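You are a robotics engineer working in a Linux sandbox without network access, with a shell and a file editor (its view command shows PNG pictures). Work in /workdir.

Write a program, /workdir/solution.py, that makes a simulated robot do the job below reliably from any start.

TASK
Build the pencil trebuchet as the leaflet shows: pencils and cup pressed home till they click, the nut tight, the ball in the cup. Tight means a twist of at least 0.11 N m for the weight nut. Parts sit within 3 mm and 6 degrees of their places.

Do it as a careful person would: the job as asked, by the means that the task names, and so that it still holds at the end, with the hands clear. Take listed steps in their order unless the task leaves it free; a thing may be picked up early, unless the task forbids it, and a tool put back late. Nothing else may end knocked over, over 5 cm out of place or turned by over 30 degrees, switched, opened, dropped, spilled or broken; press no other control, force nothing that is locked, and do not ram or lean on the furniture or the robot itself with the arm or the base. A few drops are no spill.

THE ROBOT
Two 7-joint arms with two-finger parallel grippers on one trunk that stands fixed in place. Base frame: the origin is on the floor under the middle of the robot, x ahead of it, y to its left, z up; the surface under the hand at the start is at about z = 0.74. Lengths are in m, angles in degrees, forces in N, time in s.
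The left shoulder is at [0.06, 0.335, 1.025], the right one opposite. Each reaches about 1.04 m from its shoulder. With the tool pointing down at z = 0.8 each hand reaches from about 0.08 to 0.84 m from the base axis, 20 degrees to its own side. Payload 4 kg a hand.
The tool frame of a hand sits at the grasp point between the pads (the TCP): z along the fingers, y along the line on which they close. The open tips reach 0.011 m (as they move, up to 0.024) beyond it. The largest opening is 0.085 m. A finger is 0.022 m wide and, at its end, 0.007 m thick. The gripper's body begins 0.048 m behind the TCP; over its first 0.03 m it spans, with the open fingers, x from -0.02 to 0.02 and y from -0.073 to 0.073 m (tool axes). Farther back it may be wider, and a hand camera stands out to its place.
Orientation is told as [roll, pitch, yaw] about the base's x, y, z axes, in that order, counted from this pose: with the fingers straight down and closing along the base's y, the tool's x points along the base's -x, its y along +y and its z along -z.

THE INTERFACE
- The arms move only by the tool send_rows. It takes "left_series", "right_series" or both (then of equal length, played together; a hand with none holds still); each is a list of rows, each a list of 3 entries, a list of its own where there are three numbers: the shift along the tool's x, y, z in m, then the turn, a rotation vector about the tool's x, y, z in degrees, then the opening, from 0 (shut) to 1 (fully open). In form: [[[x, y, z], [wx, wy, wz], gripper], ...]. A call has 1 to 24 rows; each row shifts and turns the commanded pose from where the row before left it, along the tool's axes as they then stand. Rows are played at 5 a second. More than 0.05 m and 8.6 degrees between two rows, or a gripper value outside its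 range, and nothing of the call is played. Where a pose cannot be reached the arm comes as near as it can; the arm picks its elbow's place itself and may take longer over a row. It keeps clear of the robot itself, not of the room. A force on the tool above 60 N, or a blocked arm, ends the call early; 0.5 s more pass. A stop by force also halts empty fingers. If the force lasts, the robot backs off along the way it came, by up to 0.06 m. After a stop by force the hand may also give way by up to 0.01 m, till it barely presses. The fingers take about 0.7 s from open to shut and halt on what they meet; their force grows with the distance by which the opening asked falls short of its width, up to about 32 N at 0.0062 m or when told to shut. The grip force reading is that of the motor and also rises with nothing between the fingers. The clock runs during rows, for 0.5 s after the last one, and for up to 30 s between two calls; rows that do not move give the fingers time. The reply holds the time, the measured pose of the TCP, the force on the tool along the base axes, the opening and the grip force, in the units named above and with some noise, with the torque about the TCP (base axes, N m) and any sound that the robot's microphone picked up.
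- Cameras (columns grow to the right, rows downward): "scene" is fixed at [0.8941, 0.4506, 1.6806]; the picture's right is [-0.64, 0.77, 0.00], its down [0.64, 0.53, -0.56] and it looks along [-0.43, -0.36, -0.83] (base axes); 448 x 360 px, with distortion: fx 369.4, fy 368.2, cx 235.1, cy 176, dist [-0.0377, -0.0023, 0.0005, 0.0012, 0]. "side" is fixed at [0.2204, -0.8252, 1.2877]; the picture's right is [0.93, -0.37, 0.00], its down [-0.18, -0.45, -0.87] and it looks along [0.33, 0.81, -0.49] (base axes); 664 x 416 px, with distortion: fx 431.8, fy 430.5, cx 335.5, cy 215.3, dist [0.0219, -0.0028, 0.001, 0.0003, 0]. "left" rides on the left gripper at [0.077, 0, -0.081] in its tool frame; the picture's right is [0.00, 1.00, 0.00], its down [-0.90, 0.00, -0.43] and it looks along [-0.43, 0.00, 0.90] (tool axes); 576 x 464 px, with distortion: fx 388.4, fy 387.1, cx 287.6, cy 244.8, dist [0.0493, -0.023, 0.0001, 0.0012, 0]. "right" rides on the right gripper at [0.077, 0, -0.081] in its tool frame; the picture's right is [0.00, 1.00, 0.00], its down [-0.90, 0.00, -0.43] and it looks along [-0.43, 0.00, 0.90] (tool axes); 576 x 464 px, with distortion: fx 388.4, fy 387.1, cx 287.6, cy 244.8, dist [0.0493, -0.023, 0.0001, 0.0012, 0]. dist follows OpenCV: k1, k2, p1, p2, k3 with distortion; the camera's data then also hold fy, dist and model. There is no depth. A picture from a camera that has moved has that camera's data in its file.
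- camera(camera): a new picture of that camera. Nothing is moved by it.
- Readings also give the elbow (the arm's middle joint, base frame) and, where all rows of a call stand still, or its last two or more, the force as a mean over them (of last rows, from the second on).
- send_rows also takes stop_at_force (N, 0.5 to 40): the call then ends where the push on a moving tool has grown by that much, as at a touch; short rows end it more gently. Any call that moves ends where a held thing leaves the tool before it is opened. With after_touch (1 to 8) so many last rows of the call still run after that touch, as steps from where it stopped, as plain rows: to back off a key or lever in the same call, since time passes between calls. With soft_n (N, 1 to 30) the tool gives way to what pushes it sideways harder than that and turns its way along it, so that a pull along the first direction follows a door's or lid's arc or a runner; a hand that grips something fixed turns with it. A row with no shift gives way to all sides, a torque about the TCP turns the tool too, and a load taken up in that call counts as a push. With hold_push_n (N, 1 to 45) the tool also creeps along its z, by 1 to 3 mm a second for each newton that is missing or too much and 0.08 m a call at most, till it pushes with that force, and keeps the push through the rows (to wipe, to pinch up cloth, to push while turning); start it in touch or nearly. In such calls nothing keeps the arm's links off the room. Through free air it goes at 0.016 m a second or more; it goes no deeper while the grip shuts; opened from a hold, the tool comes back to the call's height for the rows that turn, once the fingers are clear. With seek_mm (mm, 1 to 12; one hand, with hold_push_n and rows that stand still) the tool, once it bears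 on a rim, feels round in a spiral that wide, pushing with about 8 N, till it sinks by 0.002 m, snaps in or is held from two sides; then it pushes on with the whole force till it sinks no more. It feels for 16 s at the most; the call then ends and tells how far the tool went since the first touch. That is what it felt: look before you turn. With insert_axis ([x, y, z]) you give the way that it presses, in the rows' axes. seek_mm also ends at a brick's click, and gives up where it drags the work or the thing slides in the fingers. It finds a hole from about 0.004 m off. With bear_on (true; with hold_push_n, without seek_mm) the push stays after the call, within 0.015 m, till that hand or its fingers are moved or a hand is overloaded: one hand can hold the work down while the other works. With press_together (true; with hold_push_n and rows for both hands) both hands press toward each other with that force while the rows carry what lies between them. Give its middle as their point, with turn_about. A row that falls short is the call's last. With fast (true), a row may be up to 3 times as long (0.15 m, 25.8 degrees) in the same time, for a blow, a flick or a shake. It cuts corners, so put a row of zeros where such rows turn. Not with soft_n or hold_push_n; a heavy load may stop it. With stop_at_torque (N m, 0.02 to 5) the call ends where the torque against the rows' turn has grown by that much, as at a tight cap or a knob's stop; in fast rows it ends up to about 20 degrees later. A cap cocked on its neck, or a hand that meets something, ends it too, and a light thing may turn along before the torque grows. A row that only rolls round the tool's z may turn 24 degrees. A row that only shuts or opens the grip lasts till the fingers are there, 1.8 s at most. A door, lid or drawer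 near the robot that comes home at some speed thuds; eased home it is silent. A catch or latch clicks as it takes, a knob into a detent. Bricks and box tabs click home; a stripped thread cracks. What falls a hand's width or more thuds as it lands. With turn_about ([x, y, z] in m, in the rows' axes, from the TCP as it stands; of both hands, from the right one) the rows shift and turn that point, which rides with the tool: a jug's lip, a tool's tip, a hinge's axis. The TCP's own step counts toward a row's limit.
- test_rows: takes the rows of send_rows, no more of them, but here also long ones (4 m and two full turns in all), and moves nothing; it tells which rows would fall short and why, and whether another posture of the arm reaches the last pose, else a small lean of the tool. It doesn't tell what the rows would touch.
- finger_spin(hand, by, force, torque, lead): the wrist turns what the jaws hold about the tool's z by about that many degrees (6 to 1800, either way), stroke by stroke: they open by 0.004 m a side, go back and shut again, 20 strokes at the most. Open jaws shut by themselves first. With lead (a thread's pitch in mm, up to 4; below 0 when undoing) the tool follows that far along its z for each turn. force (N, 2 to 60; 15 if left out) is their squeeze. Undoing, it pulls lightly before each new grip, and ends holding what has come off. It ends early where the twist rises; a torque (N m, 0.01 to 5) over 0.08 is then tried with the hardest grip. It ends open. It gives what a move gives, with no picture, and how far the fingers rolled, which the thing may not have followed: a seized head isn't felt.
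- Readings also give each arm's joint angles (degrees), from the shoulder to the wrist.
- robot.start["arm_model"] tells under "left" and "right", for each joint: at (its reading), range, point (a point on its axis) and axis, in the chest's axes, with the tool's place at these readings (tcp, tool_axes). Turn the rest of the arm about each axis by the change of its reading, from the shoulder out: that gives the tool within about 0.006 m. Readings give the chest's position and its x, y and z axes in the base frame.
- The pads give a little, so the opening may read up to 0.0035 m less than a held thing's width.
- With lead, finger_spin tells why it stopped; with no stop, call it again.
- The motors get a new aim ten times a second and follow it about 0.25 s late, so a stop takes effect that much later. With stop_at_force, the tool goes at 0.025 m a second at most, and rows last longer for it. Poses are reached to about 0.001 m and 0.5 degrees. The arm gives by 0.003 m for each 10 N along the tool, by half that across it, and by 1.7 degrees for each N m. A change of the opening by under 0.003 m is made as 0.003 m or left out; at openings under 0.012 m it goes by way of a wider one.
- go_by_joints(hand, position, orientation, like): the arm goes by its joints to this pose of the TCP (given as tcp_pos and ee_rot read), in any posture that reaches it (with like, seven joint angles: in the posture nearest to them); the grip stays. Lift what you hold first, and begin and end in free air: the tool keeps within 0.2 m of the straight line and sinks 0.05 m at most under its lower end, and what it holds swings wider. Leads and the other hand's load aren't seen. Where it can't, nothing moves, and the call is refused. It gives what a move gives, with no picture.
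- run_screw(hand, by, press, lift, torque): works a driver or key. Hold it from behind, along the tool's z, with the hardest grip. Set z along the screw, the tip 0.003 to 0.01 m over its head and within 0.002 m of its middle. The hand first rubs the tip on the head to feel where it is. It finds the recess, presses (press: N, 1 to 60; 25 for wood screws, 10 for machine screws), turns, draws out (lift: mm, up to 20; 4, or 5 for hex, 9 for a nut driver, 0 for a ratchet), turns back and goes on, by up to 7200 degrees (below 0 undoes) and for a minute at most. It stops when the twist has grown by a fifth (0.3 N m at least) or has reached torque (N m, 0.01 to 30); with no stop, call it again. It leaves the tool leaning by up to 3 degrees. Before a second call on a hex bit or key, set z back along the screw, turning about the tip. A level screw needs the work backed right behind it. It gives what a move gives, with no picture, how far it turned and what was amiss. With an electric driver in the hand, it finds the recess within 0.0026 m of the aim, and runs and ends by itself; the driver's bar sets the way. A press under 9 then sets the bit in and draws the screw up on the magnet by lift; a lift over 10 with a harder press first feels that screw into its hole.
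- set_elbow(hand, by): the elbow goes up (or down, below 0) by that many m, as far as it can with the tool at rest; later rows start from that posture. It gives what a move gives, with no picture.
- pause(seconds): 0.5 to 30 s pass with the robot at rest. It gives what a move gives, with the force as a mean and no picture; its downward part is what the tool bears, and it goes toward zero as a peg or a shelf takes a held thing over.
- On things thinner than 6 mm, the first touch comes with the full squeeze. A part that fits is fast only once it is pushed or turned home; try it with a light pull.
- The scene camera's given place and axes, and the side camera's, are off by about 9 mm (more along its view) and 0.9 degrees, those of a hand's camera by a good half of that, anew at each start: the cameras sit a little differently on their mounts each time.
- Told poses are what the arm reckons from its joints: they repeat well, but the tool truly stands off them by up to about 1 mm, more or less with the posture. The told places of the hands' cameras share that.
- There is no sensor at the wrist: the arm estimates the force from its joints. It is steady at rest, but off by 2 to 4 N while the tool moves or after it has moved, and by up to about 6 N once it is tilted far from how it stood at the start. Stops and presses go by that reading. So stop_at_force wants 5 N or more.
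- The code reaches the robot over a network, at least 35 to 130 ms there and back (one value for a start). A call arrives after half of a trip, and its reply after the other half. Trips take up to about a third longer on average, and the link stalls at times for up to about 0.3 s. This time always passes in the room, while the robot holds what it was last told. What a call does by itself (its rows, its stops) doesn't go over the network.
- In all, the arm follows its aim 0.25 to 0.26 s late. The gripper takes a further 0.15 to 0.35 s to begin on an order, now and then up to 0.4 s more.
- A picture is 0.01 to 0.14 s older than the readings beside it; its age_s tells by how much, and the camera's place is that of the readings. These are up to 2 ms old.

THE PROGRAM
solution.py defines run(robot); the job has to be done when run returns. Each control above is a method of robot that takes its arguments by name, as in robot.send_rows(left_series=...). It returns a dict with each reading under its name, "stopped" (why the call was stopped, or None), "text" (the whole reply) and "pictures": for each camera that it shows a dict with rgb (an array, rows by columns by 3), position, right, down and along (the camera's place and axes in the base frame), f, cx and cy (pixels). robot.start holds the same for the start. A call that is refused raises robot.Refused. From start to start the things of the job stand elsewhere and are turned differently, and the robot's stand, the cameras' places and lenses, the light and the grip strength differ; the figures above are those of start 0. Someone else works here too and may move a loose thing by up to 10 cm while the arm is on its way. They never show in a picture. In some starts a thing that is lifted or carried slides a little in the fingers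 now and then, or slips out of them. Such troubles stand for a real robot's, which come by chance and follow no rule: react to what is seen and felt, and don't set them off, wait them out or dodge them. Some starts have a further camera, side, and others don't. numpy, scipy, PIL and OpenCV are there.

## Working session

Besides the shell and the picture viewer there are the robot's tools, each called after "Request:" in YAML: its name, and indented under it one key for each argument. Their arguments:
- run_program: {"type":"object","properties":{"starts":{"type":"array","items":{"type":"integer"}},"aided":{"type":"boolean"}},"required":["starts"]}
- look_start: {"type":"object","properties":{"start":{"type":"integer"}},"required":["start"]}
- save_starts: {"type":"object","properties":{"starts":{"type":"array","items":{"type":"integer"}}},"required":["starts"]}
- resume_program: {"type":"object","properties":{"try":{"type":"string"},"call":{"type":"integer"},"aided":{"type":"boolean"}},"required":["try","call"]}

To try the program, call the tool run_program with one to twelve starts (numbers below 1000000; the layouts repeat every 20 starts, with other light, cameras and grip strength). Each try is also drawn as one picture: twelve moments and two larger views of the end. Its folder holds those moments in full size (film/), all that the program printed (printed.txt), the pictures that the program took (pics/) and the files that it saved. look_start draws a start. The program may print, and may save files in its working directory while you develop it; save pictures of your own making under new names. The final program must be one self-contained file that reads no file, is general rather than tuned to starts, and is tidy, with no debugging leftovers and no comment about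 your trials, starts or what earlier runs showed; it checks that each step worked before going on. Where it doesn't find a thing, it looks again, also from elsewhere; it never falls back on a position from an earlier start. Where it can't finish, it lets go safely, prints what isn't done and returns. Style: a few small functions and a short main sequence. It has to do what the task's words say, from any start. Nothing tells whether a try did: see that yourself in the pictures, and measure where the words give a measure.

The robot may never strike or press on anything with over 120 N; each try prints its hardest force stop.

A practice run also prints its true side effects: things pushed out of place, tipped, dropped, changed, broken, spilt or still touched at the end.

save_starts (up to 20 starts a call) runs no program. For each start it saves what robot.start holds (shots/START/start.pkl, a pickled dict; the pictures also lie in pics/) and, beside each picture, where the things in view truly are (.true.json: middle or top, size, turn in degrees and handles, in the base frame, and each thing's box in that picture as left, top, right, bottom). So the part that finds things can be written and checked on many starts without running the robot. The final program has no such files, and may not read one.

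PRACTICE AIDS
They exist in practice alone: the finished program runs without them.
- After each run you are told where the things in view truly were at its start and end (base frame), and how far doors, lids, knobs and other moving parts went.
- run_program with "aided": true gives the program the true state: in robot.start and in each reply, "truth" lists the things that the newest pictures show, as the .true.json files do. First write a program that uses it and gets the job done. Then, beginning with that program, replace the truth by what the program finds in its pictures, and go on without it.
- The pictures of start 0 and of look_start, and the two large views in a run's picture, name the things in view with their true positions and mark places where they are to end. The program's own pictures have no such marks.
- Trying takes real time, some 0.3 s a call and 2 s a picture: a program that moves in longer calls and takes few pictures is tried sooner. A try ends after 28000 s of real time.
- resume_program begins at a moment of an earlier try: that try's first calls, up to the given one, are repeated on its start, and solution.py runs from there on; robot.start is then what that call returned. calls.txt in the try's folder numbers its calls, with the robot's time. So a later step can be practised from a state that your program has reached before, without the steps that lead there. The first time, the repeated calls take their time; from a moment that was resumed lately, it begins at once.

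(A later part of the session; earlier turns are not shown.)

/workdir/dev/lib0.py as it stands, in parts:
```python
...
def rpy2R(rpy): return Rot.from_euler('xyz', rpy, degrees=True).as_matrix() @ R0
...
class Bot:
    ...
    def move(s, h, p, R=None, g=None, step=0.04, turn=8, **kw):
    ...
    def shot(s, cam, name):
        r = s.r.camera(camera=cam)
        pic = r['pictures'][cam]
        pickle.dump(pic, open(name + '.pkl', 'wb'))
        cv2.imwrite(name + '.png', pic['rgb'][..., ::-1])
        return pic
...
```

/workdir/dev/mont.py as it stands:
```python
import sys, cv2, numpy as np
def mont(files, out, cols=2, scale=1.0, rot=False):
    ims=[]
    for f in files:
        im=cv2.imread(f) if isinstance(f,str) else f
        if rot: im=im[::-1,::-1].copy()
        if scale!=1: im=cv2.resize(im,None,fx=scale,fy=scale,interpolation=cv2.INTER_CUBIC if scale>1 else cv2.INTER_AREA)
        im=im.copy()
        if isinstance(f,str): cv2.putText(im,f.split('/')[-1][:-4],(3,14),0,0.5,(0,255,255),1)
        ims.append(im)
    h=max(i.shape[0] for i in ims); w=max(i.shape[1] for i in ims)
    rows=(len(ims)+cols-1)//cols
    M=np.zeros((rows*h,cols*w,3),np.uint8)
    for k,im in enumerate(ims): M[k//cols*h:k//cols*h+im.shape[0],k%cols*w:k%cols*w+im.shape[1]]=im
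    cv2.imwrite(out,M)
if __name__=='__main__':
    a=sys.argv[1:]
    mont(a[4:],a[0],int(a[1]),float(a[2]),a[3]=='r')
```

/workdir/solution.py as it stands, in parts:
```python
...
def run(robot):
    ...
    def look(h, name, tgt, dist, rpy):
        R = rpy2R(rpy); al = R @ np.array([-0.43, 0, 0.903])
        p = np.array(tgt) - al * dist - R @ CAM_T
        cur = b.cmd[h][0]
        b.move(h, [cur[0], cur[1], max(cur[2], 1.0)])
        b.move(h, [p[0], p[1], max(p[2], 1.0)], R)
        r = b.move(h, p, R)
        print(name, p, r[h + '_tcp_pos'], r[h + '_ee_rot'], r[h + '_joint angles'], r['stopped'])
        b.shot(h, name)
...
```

View /workdir/pics/m1.png

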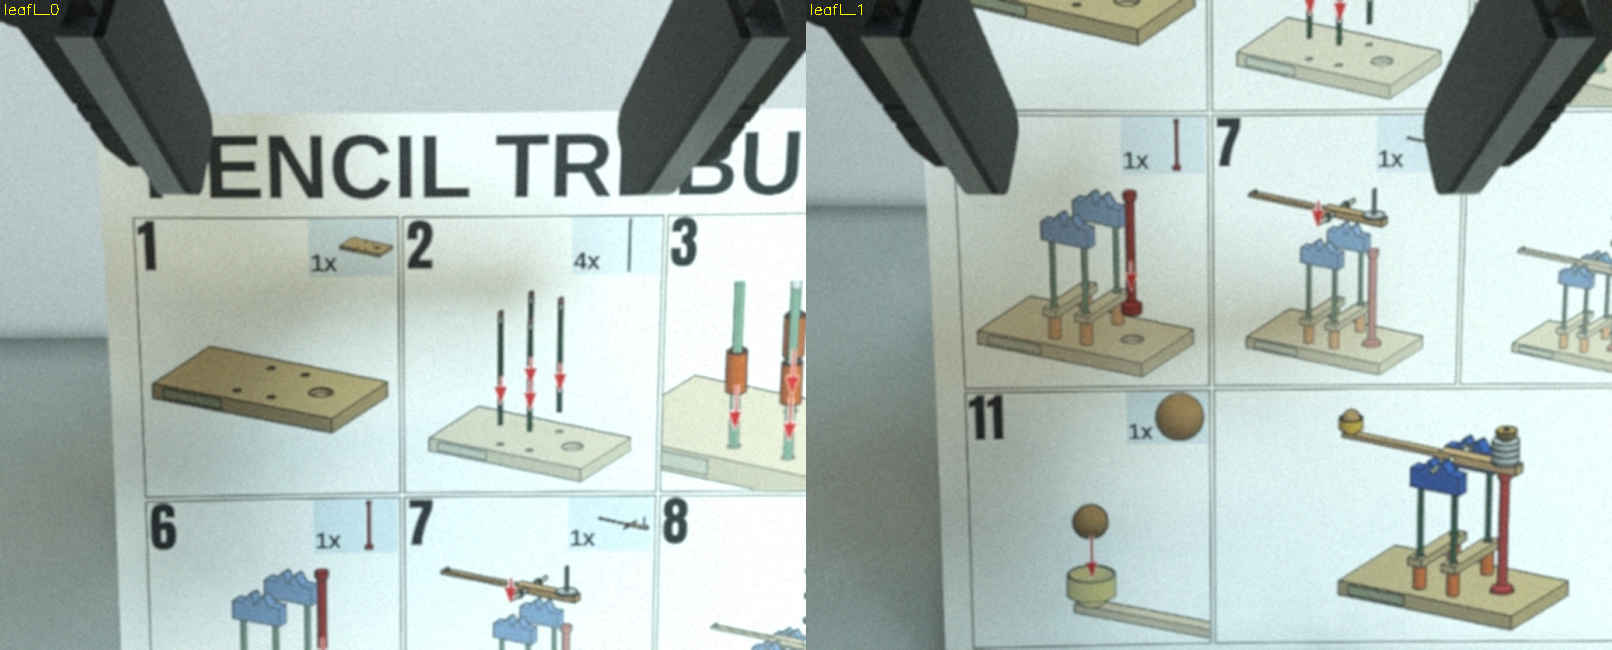

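View /workdir/pics/m2.png

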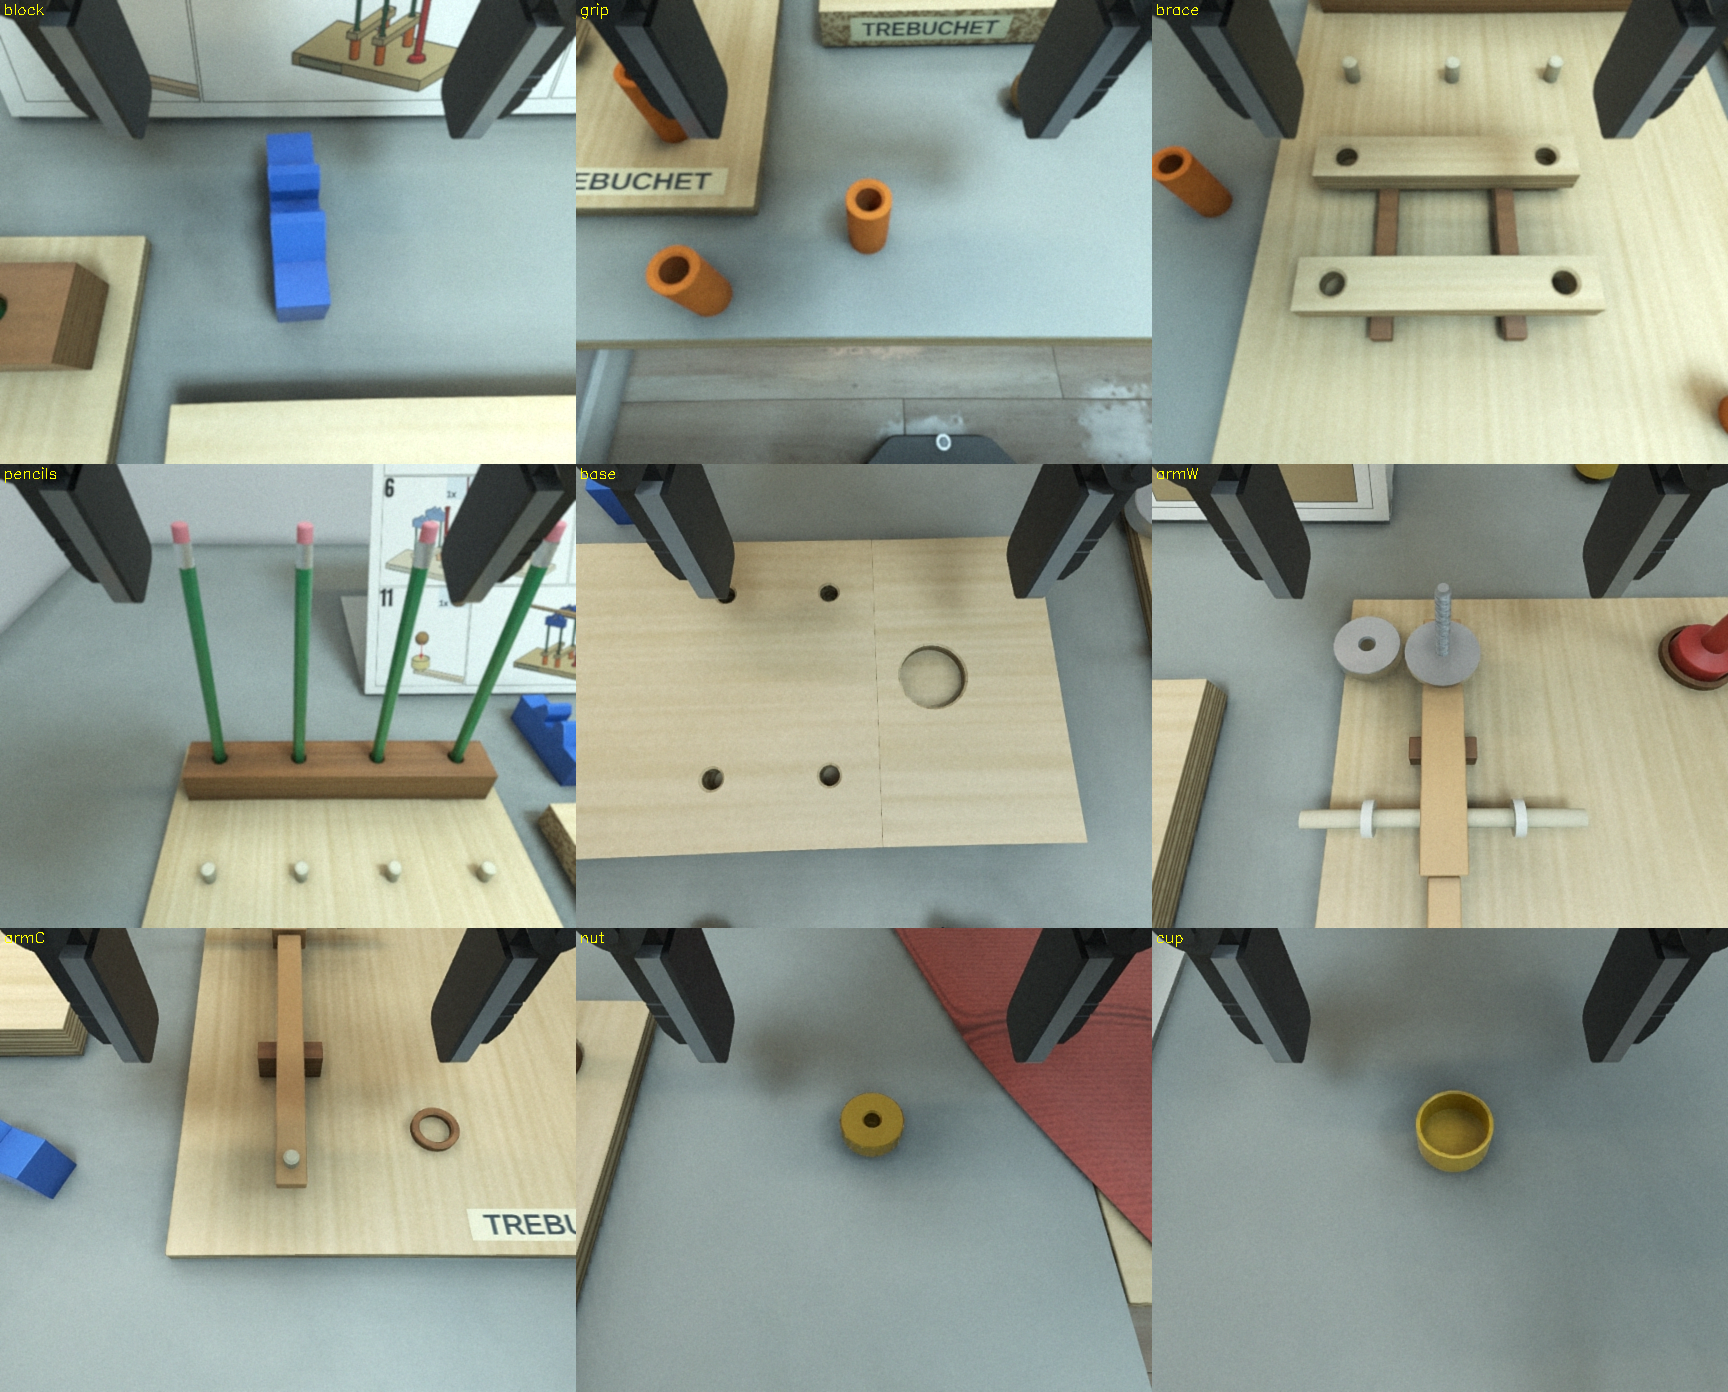

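```bash
cd /workdir; python3 -c "
import pickle, json
for s in range(20):
    d=pickle.load(open(f'shots/{s}/start.pkl','rb'))
    t=json.load(open(f'shots/{s}/pics/000_scene.true.json'))['things']
    b=t[0]
    print(s, 'side' in d['pictures'], 'base',b['centre'][:2],b['yaw'], len(t), [ (x['name'][-6:],x['centre'],x['yaw'],x['tilt']) for x in t if x['tilt']>1], 'f',[(c,p['f'],p['rgb'].shape[1]) for c,p in d['pictures'].items() if c in('left','right')])
import numpy as np
A={}
for s in range(20):
    for x in json.load(open(f'shots/{s}/pics/000_scene.true.json'))['things']: A.setdefault(x['name'],[]).append(x['centre']+[x['yaw']])
for k,v in A.items(): print(k,len(v),np.min(v,0),np.max(v,0))
"
python3 dev/mont.py pics/m1.png 3 1 n $(for s in 1 2 3 4 5 6 7 8 9; do echo shots/$s/pics/000_side.png; done)
```

```text
0 True base [0.521, 0.041] -89.0 16 [] f [('right', 388.4, 576), ('left', 388.4, 576)]
1 True base [0.493, -0.014] -90.0 16 [('l grip', [0.609, 0.286, 0.748], 91.0, 90), (' block', [0.329, 0.396, 0.766], 73.0, 11)] f [('right', 388.4, 576), ('left', 388.4, 576)]
2 True base [0.415, 0.022] -90.0 16 [(' block', [0.44, 0.441, 0.749], 10.0, 90), ('weight', [0.547, -0.217, 0.75], 131.0, 22)] f [('right', 388.4, 576), ('left', 388.4, 576)]
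3 True base [0.565, -0.028] -90.0 16 [('l grip', [0.698, 0.305, 0.748], -92.0, 90)] f [('right', 388.4, 576), ('left', 388.4, 576)]
4 True base [0.415, 0.072] -90.0 16 [(' block', [0.234, 0.218, 0.766], 82.0, 11)] f [('right', 388.4, 576), ('left', 388.4, 576)]
5 True base [0.419, 0.064] -92.0 16 [] f [('right', 388.4, 576), ('left', 388.4, 576)]
6 True base [0.572, 0.071] -84.0 16 [('l grip', [0.58, 0.488, 0.748], -14.0, 90)] f [('right', 388.4, 576), ('left', 388.4, 576)]
7 True base [0.565, 0.022] -90.0 16 [] f [('right', 388.4, 576), ('left', 388.4, 576)]
8 True base [0.515, -0.021] -87.0 16 [('weight', [0.655, -0.239, 0.752], -120.0, 28)] f [('right', 388.4, 576), ('left', 388.4, 576)]
9 True base [0.42, -0.067] -89.0 16 [] f [('right', 388.4, 576), ('left', 388.4, 576)]
10 True base [0.565, 0.122] -90.0 16 [(' block', [0.59, 0.261, 0.76], 1.0, 43)] f [('right', 388.4, 576), ('left', 388.4, 576)]
11 True base [0.53, -0.007] -89.0 16 [('l grip', [0.675, 0.169, 0.748], -99.0, 90)] f [('right', 388.4, 576), ('left', 388.4, 576)]
12 True base [0.501, -0.065] -85.0 16 [('weight', [0.627, -0.237, 0.751], 139.0, 24)] f [('right', 388.4, 576), ('left', 388.4, 576)]
13 True base [0.507, 0.089] -88.0 16 [] f [('right', 388.4, 576), ('left', 388.4, 576)]
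14 True base [0.541, 0.015] -91.0 16 [('weight', [0.573, -0.153, 0.753], -40.0, 32)] f [('right', 388.4, 576), ('left', 388.4, 576)]
15 True base [0.465, 0.022] -90.0 16 [('weight', [0.294, -0.313, 0.751], -99.0, 25)] f [('right', 388.4, 576), ('left', 388.4, 576)]
16 True base [0.533, 0.075] -94.0 16 [('l grip', [0.521, 0.22, 0.755], -112.0, 59)] f [('right', 388.4, 576), ('left', 388.4, 576)]
17 True base [0.415, 0.022] -90.0 16 [] f [('right', 388.4, 576), ('left', 388.4, 576)]
18 True base [0.522, -0.011] -89.0 16 [('weight', [0.674, -0.387, 0.749], 96.0, 18), ('weight', [0.489, -0.413, 0.753], 96.0, 32), ('weight', [0.632, -0.167, 0.75], -67.0, 20)] f [('right', 388.4, 576), ('left', 388.4, 576)]
19 True base [0.454, 0.023] -80.0 16 [(' block', [0.486, 0.445, 0.749], -175.0, 90), ('weight', [0.294, -0.278, 0.751], -139.0, 24)] f [('right', 388.4, 576), ('left', 388.4, 576)]
trebuchet base 20 [ 4.15e-01 -6.70e-02  7.51e-01 -9.40e+01] [  0.572   0.122   0.751 -80.   ]
pencil grip 80 [ 2.43e-01 -9.80e-02  7.48e-01 -1.79e+02] [  0.785   0.586   0.766 178.   ]
cross brace 40 [ 0.314  0.228  0.762 -1.   ] [0.538 0.428 0.762 3.   ]
bearing block 40 [ 2.34e-01 -1.51e-01  7.49e-01 -1.75e+02] [  0.796   0.482   0.768 169.   ]
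red prop 20 [  0.5    -0.423   0.835 -93.   ] [  0.66   -0.229   0.835 -85.   ]
throwing arm 20 [ 0.384 -0.29   0.79  -3.   ] [ 0.546 -0.095  0.79   5.   ]
steel weight 60 [   0.254   -0.534    0.744 -179.   ] [8.00e-01 9.90e-02 7.53e-01 1.80e+02]
cork ball 20 [   0.217   -0.473    0.751 -169.   ] [7.92e-01 6.30e-02 7.60e-01 1.42e+02]
green pencil 20 [  0.494   0.276   0.838 -91.   ] [  0.665   0.476   0.838 -87.   ]
```

View /workdir/pics/m1.png

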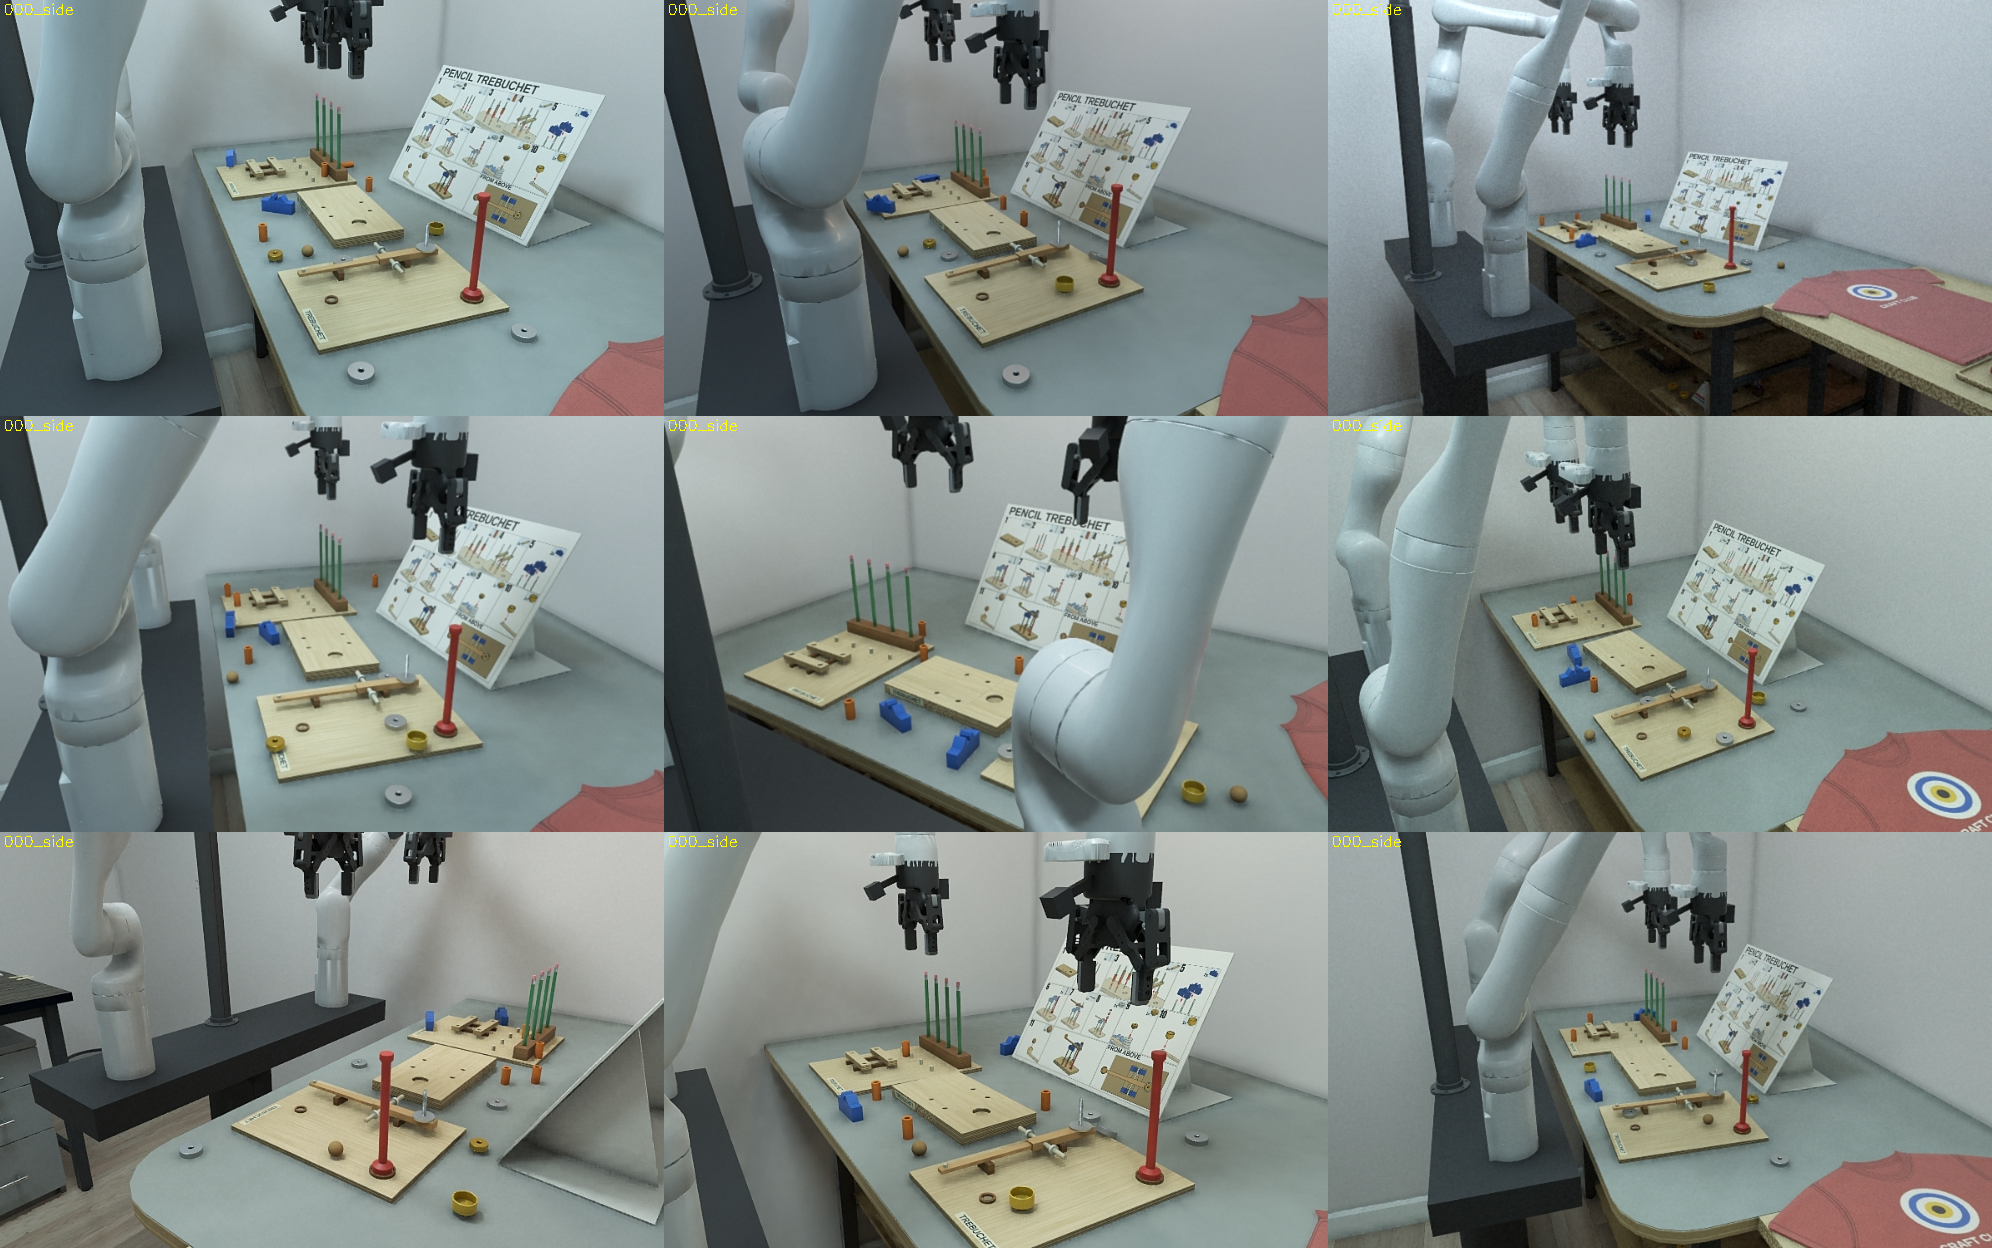

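Request:
save_starts:
  starts: [20,21,22,23,24,25,26,27,28,29,30,31,32,33,34,35,36,37,38,39]

```text
shots/20: start.pkl, pics/000_scene.true.json, pics/000_right.true.json, pics/000_left.true.json, pics/000_side.true.json
shots/21: start.pkl, pics/000_scene.true.json, pics/000_right.true.json, pics/000_left.true.json, pics/000_side.true.json
shots/22: start.pkl, pics/000_scene.true.json, pics/000_right.true.json, pics/000_left.true.json, pics/000_side.true.json
shots/23: start.pkl, pics/000_scene.true.json, pics/000_right.true.json, pics/000_left.true.json, pics/000_side.true.json
shots/24: start.pkl, pics/000_scene.true.json, pics/000_right.true.json, pics/000_left.true.json, pics/000_side.true.json
shots/25: start.pkl, pics/000_scene.true.json, pics/000_right.true.json, pics/000_left.true.json, pics/000_side.true.json
shots/26: start.pkl, pics/000_scene.true.json, pics/000_right.true.json, pics/000_left.true.json, pics/000_side.true.json
shots/27: start.pkl, pics/000_scene.true.json, pics/000_right.true.json, pics/000_left.true.json, pics/000_side.true.json
shots/28: start.pkl, pics/000_scene.true.json, pics/000_right.true.json, pics/000_left.true.json, pics/000_side.true.json
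shots/29: start.pkl, pics/000_scene.true.json, pics/000_right.true.json, pics/000_left.true.json, pics/000_side.true.json
shots/30: start.pkl, pics/000_scene.true.json, pics/000_right.true.json, pics/000_left.true.json, pics/000_side.true.json
shots/31: start.pkl, pics/000_scene.true.json, pics/000_right.true.json, pics/000_left.true.json, pics/000_side.true.json
shots/32: start.pkl, pics/000_scene.true.json, pics/000_right.true.json, pics/000_left.true.json, pics/000_side.true.json
shots/33: start.pkl, pics/000_scene.true.json, pics/000_right.true.json, pics/000_left.true.json, pics/000_side.true.json
shots/34: start.pkl, pics/000_scene.true.json, pics/000_right.true.json, pics/000_left.true.json, pics/000_side.true.json
shots/35: start.pkl, pics/000_scene.true.json, pics/000_right.true.json, pics/000_left.true.json, pics/000_side.true.json
shots/36: start.pkl, pics/000_scene.true.json, pics/000_right.true.json, pics/000_left.true.json, pics/000_side.true.json
shots/37: start.pkl, pics/000_scene.true.json, pics/000_right.true.json, pics/000_left.true.json, pics/000_side.true.json
shots/38: start.pkl, pics/000_scene.true.json, pics/000_right.true.json, pics/000_left.true.json, pics/000_side.true.json
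shots/39: start.pkl, pics/000_scene.true.json, pics/000_right.true.json, pics/000_left.true.json, pics/000_side.true.json
```

```bash
cd /workdir; python3 -c "
import pickle, json, numpy as np
for s in range(20):
    a=json.load(open(f'shots/{s}/pics/000_scene.true.json'))['things']
    b=json.load(open(f'shots/{s+20}/pics/000_scene.true.json'))['things']
    d=pickle.load(open(f'shots/{s+20}/start.pkl','rb'));e=pickle.load(open(f'shots/{s}/start.pkl','rb'))
    print(s,len(a),len(b),max(np.abs(np.subtract(x['centre'],y['centre'])).max() for x,y in zip(a,b)), list(d['pictures']), d['left_tcp_pos'],e['left_tcp_pos'],d['pictures']['scene']['position'],e['pictures']['scene']['position'],d['pictures']['left']['f'],d['pictures']['scene']['f'])
"
python3 dev/mont.py pics/m1.png 3 1 n $(for s in 10 11 12 13 14 15 16 18 19; do echo shots/$s/pics/000_side.png; done)
```

```text
0 16 16 0.0010000000000000009 ['scene', 'right', 'left', 'side'] [0.5022, 0.2073, 1.0363] [0.4244, 0.1778, 1.0937] [ 0.1119 -0.7005  1.4268] [0.8941 0.4506 1.6806] 388.4 347.2
1 16 16 0.0 ['scene', 'right', 'left', 'side'] [0.4773, 0.2599, 1.0138] [0.5019, 0.2071, 1.0283] [ 0.9087 -0.9901  1.7619] [ 0.8524 -0.7078  1.5404] 388.4 478.4
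2 16 16 0.0 ['scene', 'right', 'left', 'side'] [0.4813, 0.2522, 1.0182] [0.4512, 0.3033, 1.0943] [ 0.8287 -0.5471  1.5568] [ 0.5994 -0.7966  1.3781] 388.4 415.7
3 16 16 0.0010000000000000009 ['scene', 'right', 'left', 'side'] [0.4342, 0.1506, 1.065] [0.4164, 0.1955, 1.0952] [ 0.53   -0.8665  1.4421] [ 0.3251 -0.8773  1.3908] 388.4 348.3
4 16 16 0.0010000000000000009 ['scene', 'right', 'left', 'side'] [0.5138, 0.3598, 1.0452] [0.4981, 0.3812, 1.0124] [ 0.7594 -0.6689  1.4779] [ 0.8612 -0.4466  1.6211] 388.4 375.0
5 16 16 0.0010000000000000009 ['scene', 'right', 'left', 'side'] [0.5181, 0.1642, 1.0176] [0.4405, 0.1305, 1.1079] [ 0.7617 -0.972   1.6374] [ 0.6347 -0.7443  1.3866] 388.4 472.6
6 16 16 0.0 ['scene', 'right', 'left', 'side'] [0.5365, 0.3253, 1.0034] [0.4898, 0.235, 1.061] [ 0.3706 -0.7417  1.3905] [ 0.886  -0.4233  1.6502] 388.4 391.2
7 16 16 0.0 ['scene', 'right', 'left', 'side'] [0.4742, 0.2664, 1.0939] [0.389, 0.2456, 1.1074] [ 0.9388 -0.6182  1.5336] [ 0.0281 -0.7279  1.4058] 388.4 345.3
8 16 16 0.0 ['scene', 'right', 'left', 'side'] [0.4427, 0.1234, 1.0976] [0.525, 0.1401, 1.005] [ 0.7414 -0.7481  1.4265] [ 0.2266 -0.9862  1.713 ] 388.4 348.7
9 16 16 0.0010000000000000009 ['scene', 'right', 'left', 'side'] [0.406, 0.2155, 1.0962] [0.5155, 0.1722, 1.0215] [0.8442 0.2474 1.6854] [-0.0595  0.3003  1.7236] 388.4 358.5
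10 16 16 0.0 ['scene', 'right', 'left', 'side'] [0.4855, 0.3966, 1.0394] [0.4582, 0.4277, 1.0312] [ 0.9769 -0.4233  1.5992] [ 0.9912 -0.5451  1.4581] 388.4 327.6
11 16 16 0.0010000000000000009 ['scene', 'right', 'left', 'side'] [0.4991, 0.2156, 1.0288] [0.419, 0.1894, 1.0681] [ 0.9491 -1.1065  1.5417] [0.9542 0.4192 1.5773] 388.4 480.0
12 16 16 0.0 ['scene', 'right', 'left', 'side'] [0.4447, 0.1166, 1.0948] [0.4495, 0.0948, 1.098] [-0.024  -0.9173  2.2895] [ 0.6346 -0.7977  1.9912] 388.4 480.6
13 16 16 0.0 ['scene', 'right', 'left', 'side'] [0.4667, 0.28, 1.0182] [0.4239, 0.1774, 1.0906] [ 0.951  -0.6512  1.3649] [ 0.9205 -0.6507  1.3977] 388.4 385.7
14 16 16 0.0 ['scene', 'right', 'left', 'side'] [0.4319, 0.1579, 1.0936] [0.4188, 0.1878, 1.0828] [ 0.2989 -0.717   1.4251] [ 0.9237 -0.604   1.9817] 388.4 358.9
15 16 16 0.0 ['scene', 'right', 'left', 'side'] [0.4509, 0.088, 1.1076] [0.4389, 0.1363, 1.1084] [ 0.7783 -0.4816  1.7133] [ 0.8854 -0.4288  1.6958] 388.4 348.4
16 16 16 0.0010000000000000009 ['scene', 'right', 'left', 'side'] [0.481, 0.2527, 1.047] [0.4763, 0.381, 1.071] [ 0.2207 -0.769   1.3962] [ 0.8877 -0.3053  1.698 ] 388.4 429.0
17 16 16 0.0 ['scene', 'right', 'left', 'side'] [0.4971, 0.22, 1.0617] [0.4898, 0.2354, 1.0367] [-0.3216 -0.5855  1.827 ] [-0.5133 -0.5652  1.6399] 388.4 480.6
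18 16 16 0.0 ['scene', 'right', 'left', 'side'] [0.4812, 0.2523, 1.0447] [0.513, 0.2998, 1.0569] [ 0.8953 -0.6121  1.5284] [ 0.2431 -0.8082  1.4625] 388.4 346.2
19 16 16 0.0010000000000000009 ['scene', 'right', 'left', 'side'] [0.462, 0.2866, 1.0769] [0.4867, 0.3336, 1.0365] [ 0.2283 -0.7963  1.3866] [ 0.1555 -0.7626  1.3974] 388.4 373.5
```

View /workdir/pics/m1.png

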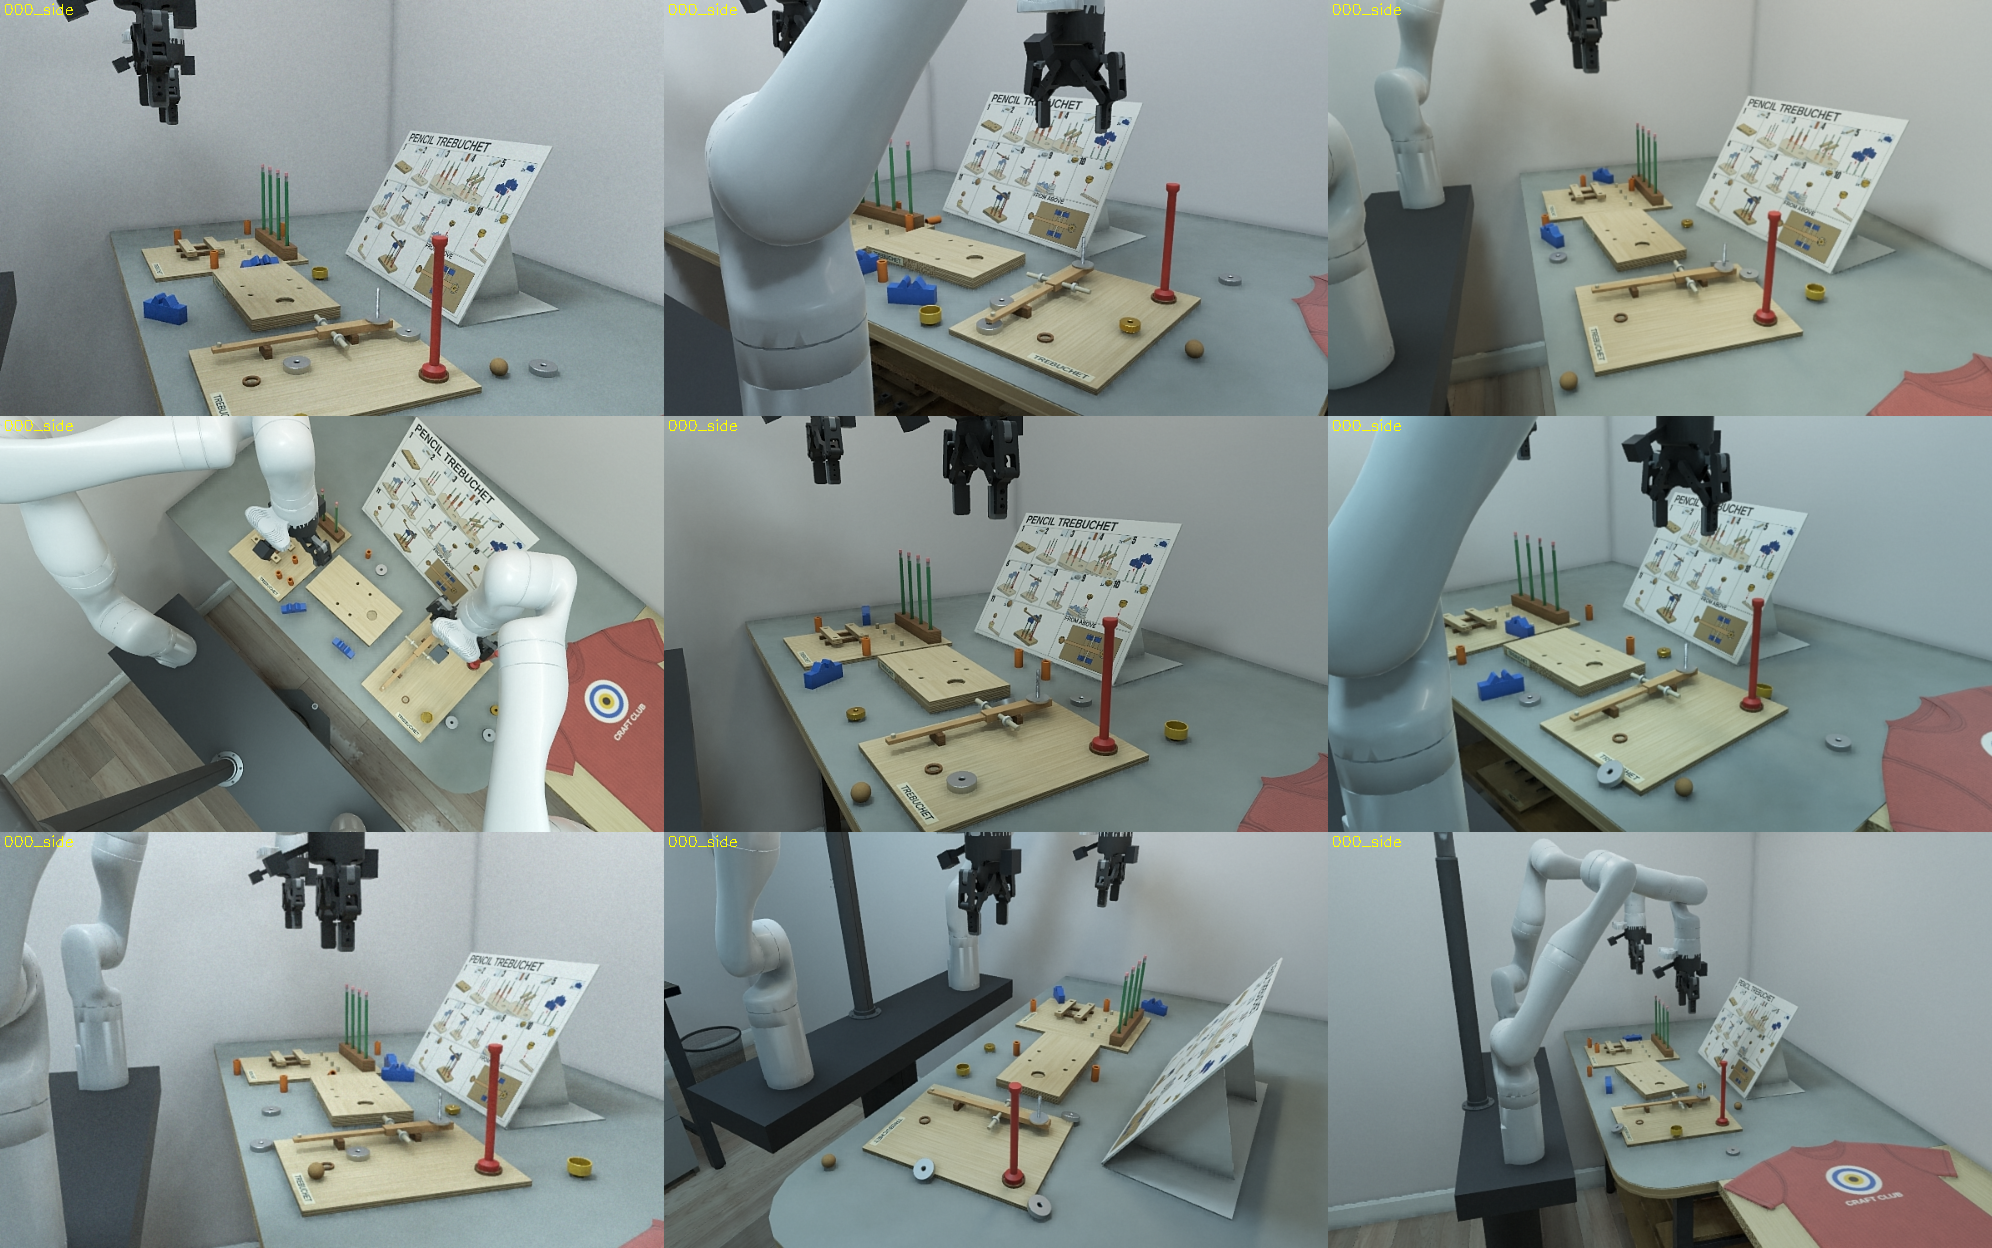

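```bash
cd /workdir; cat dev/lib0.py > solution.py; cat >> solution.py <<'EOF'
def run(robot):
    b = Bot(robot)
    t0 = time.time()
    def rep(tag, h):
        r = b.last
        print(tag, round(time.time() - t0, 1), r['t'], np.round((np.array(r[h + '_tcp_pos']) - b.cmd[h][0]) * 1000, 1), r[h + '_ee_rot'], r[h + '_joint angles'], r[h + '_ft_force'])
    b.move('left', [0.40, 0.40, 1.10], rpy2R([0, 0, 90])); rep('a', 'left')
    b.shot('left', 'L0'); rep('shot', 'left')
    b.move('right', [0.40, -0.35, 1.10], rpy2R([0, 0, -90])); rep('a', 'right')
    b.shot('right', 'R0')
    b.move('left', [0.40, 0.40, 1.10], rpy2R([0, 0, 179])); rep('a', 'left')
    b.shot('left', 'L1')
    b.move('right', [0.40, -0.35, 1.10], rpy2R([0, 0, -179])); rep('a', 'right')
    b.shot('right', 'R1')
    for k in range(3):
        b.last = robot.pause(seconds=0.5); rep('pause', 'right')
    p = np.array([0.40, -0.35, 1.10])
    for d in ([0.03, 0, 0], [0.0003, 0, 0], [0.0003, 0, 0], [0.0003, 0, 0], [-0.0003, 0, 0], [-0.0003, 0, 0], [0, 0.0005, 0], [0, -0.0005, 0], [0, 0, -0.05], [0, 0, -0.01], [0, 0, 0.01]):
        p = p + d
        b.move('right', p); rep(str(d), 'right')
        b.last = robot.pause(seconds=0.5); rep('   pause', 'right')
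    b.last = robot.pause(seconds=10); rep('   pause10', 'right')
    print(robot.test_rows(right_series=[[[0, 0, 0.6], [0, 0, 0], 1]]))
EOF
```

```text
(no output)
```

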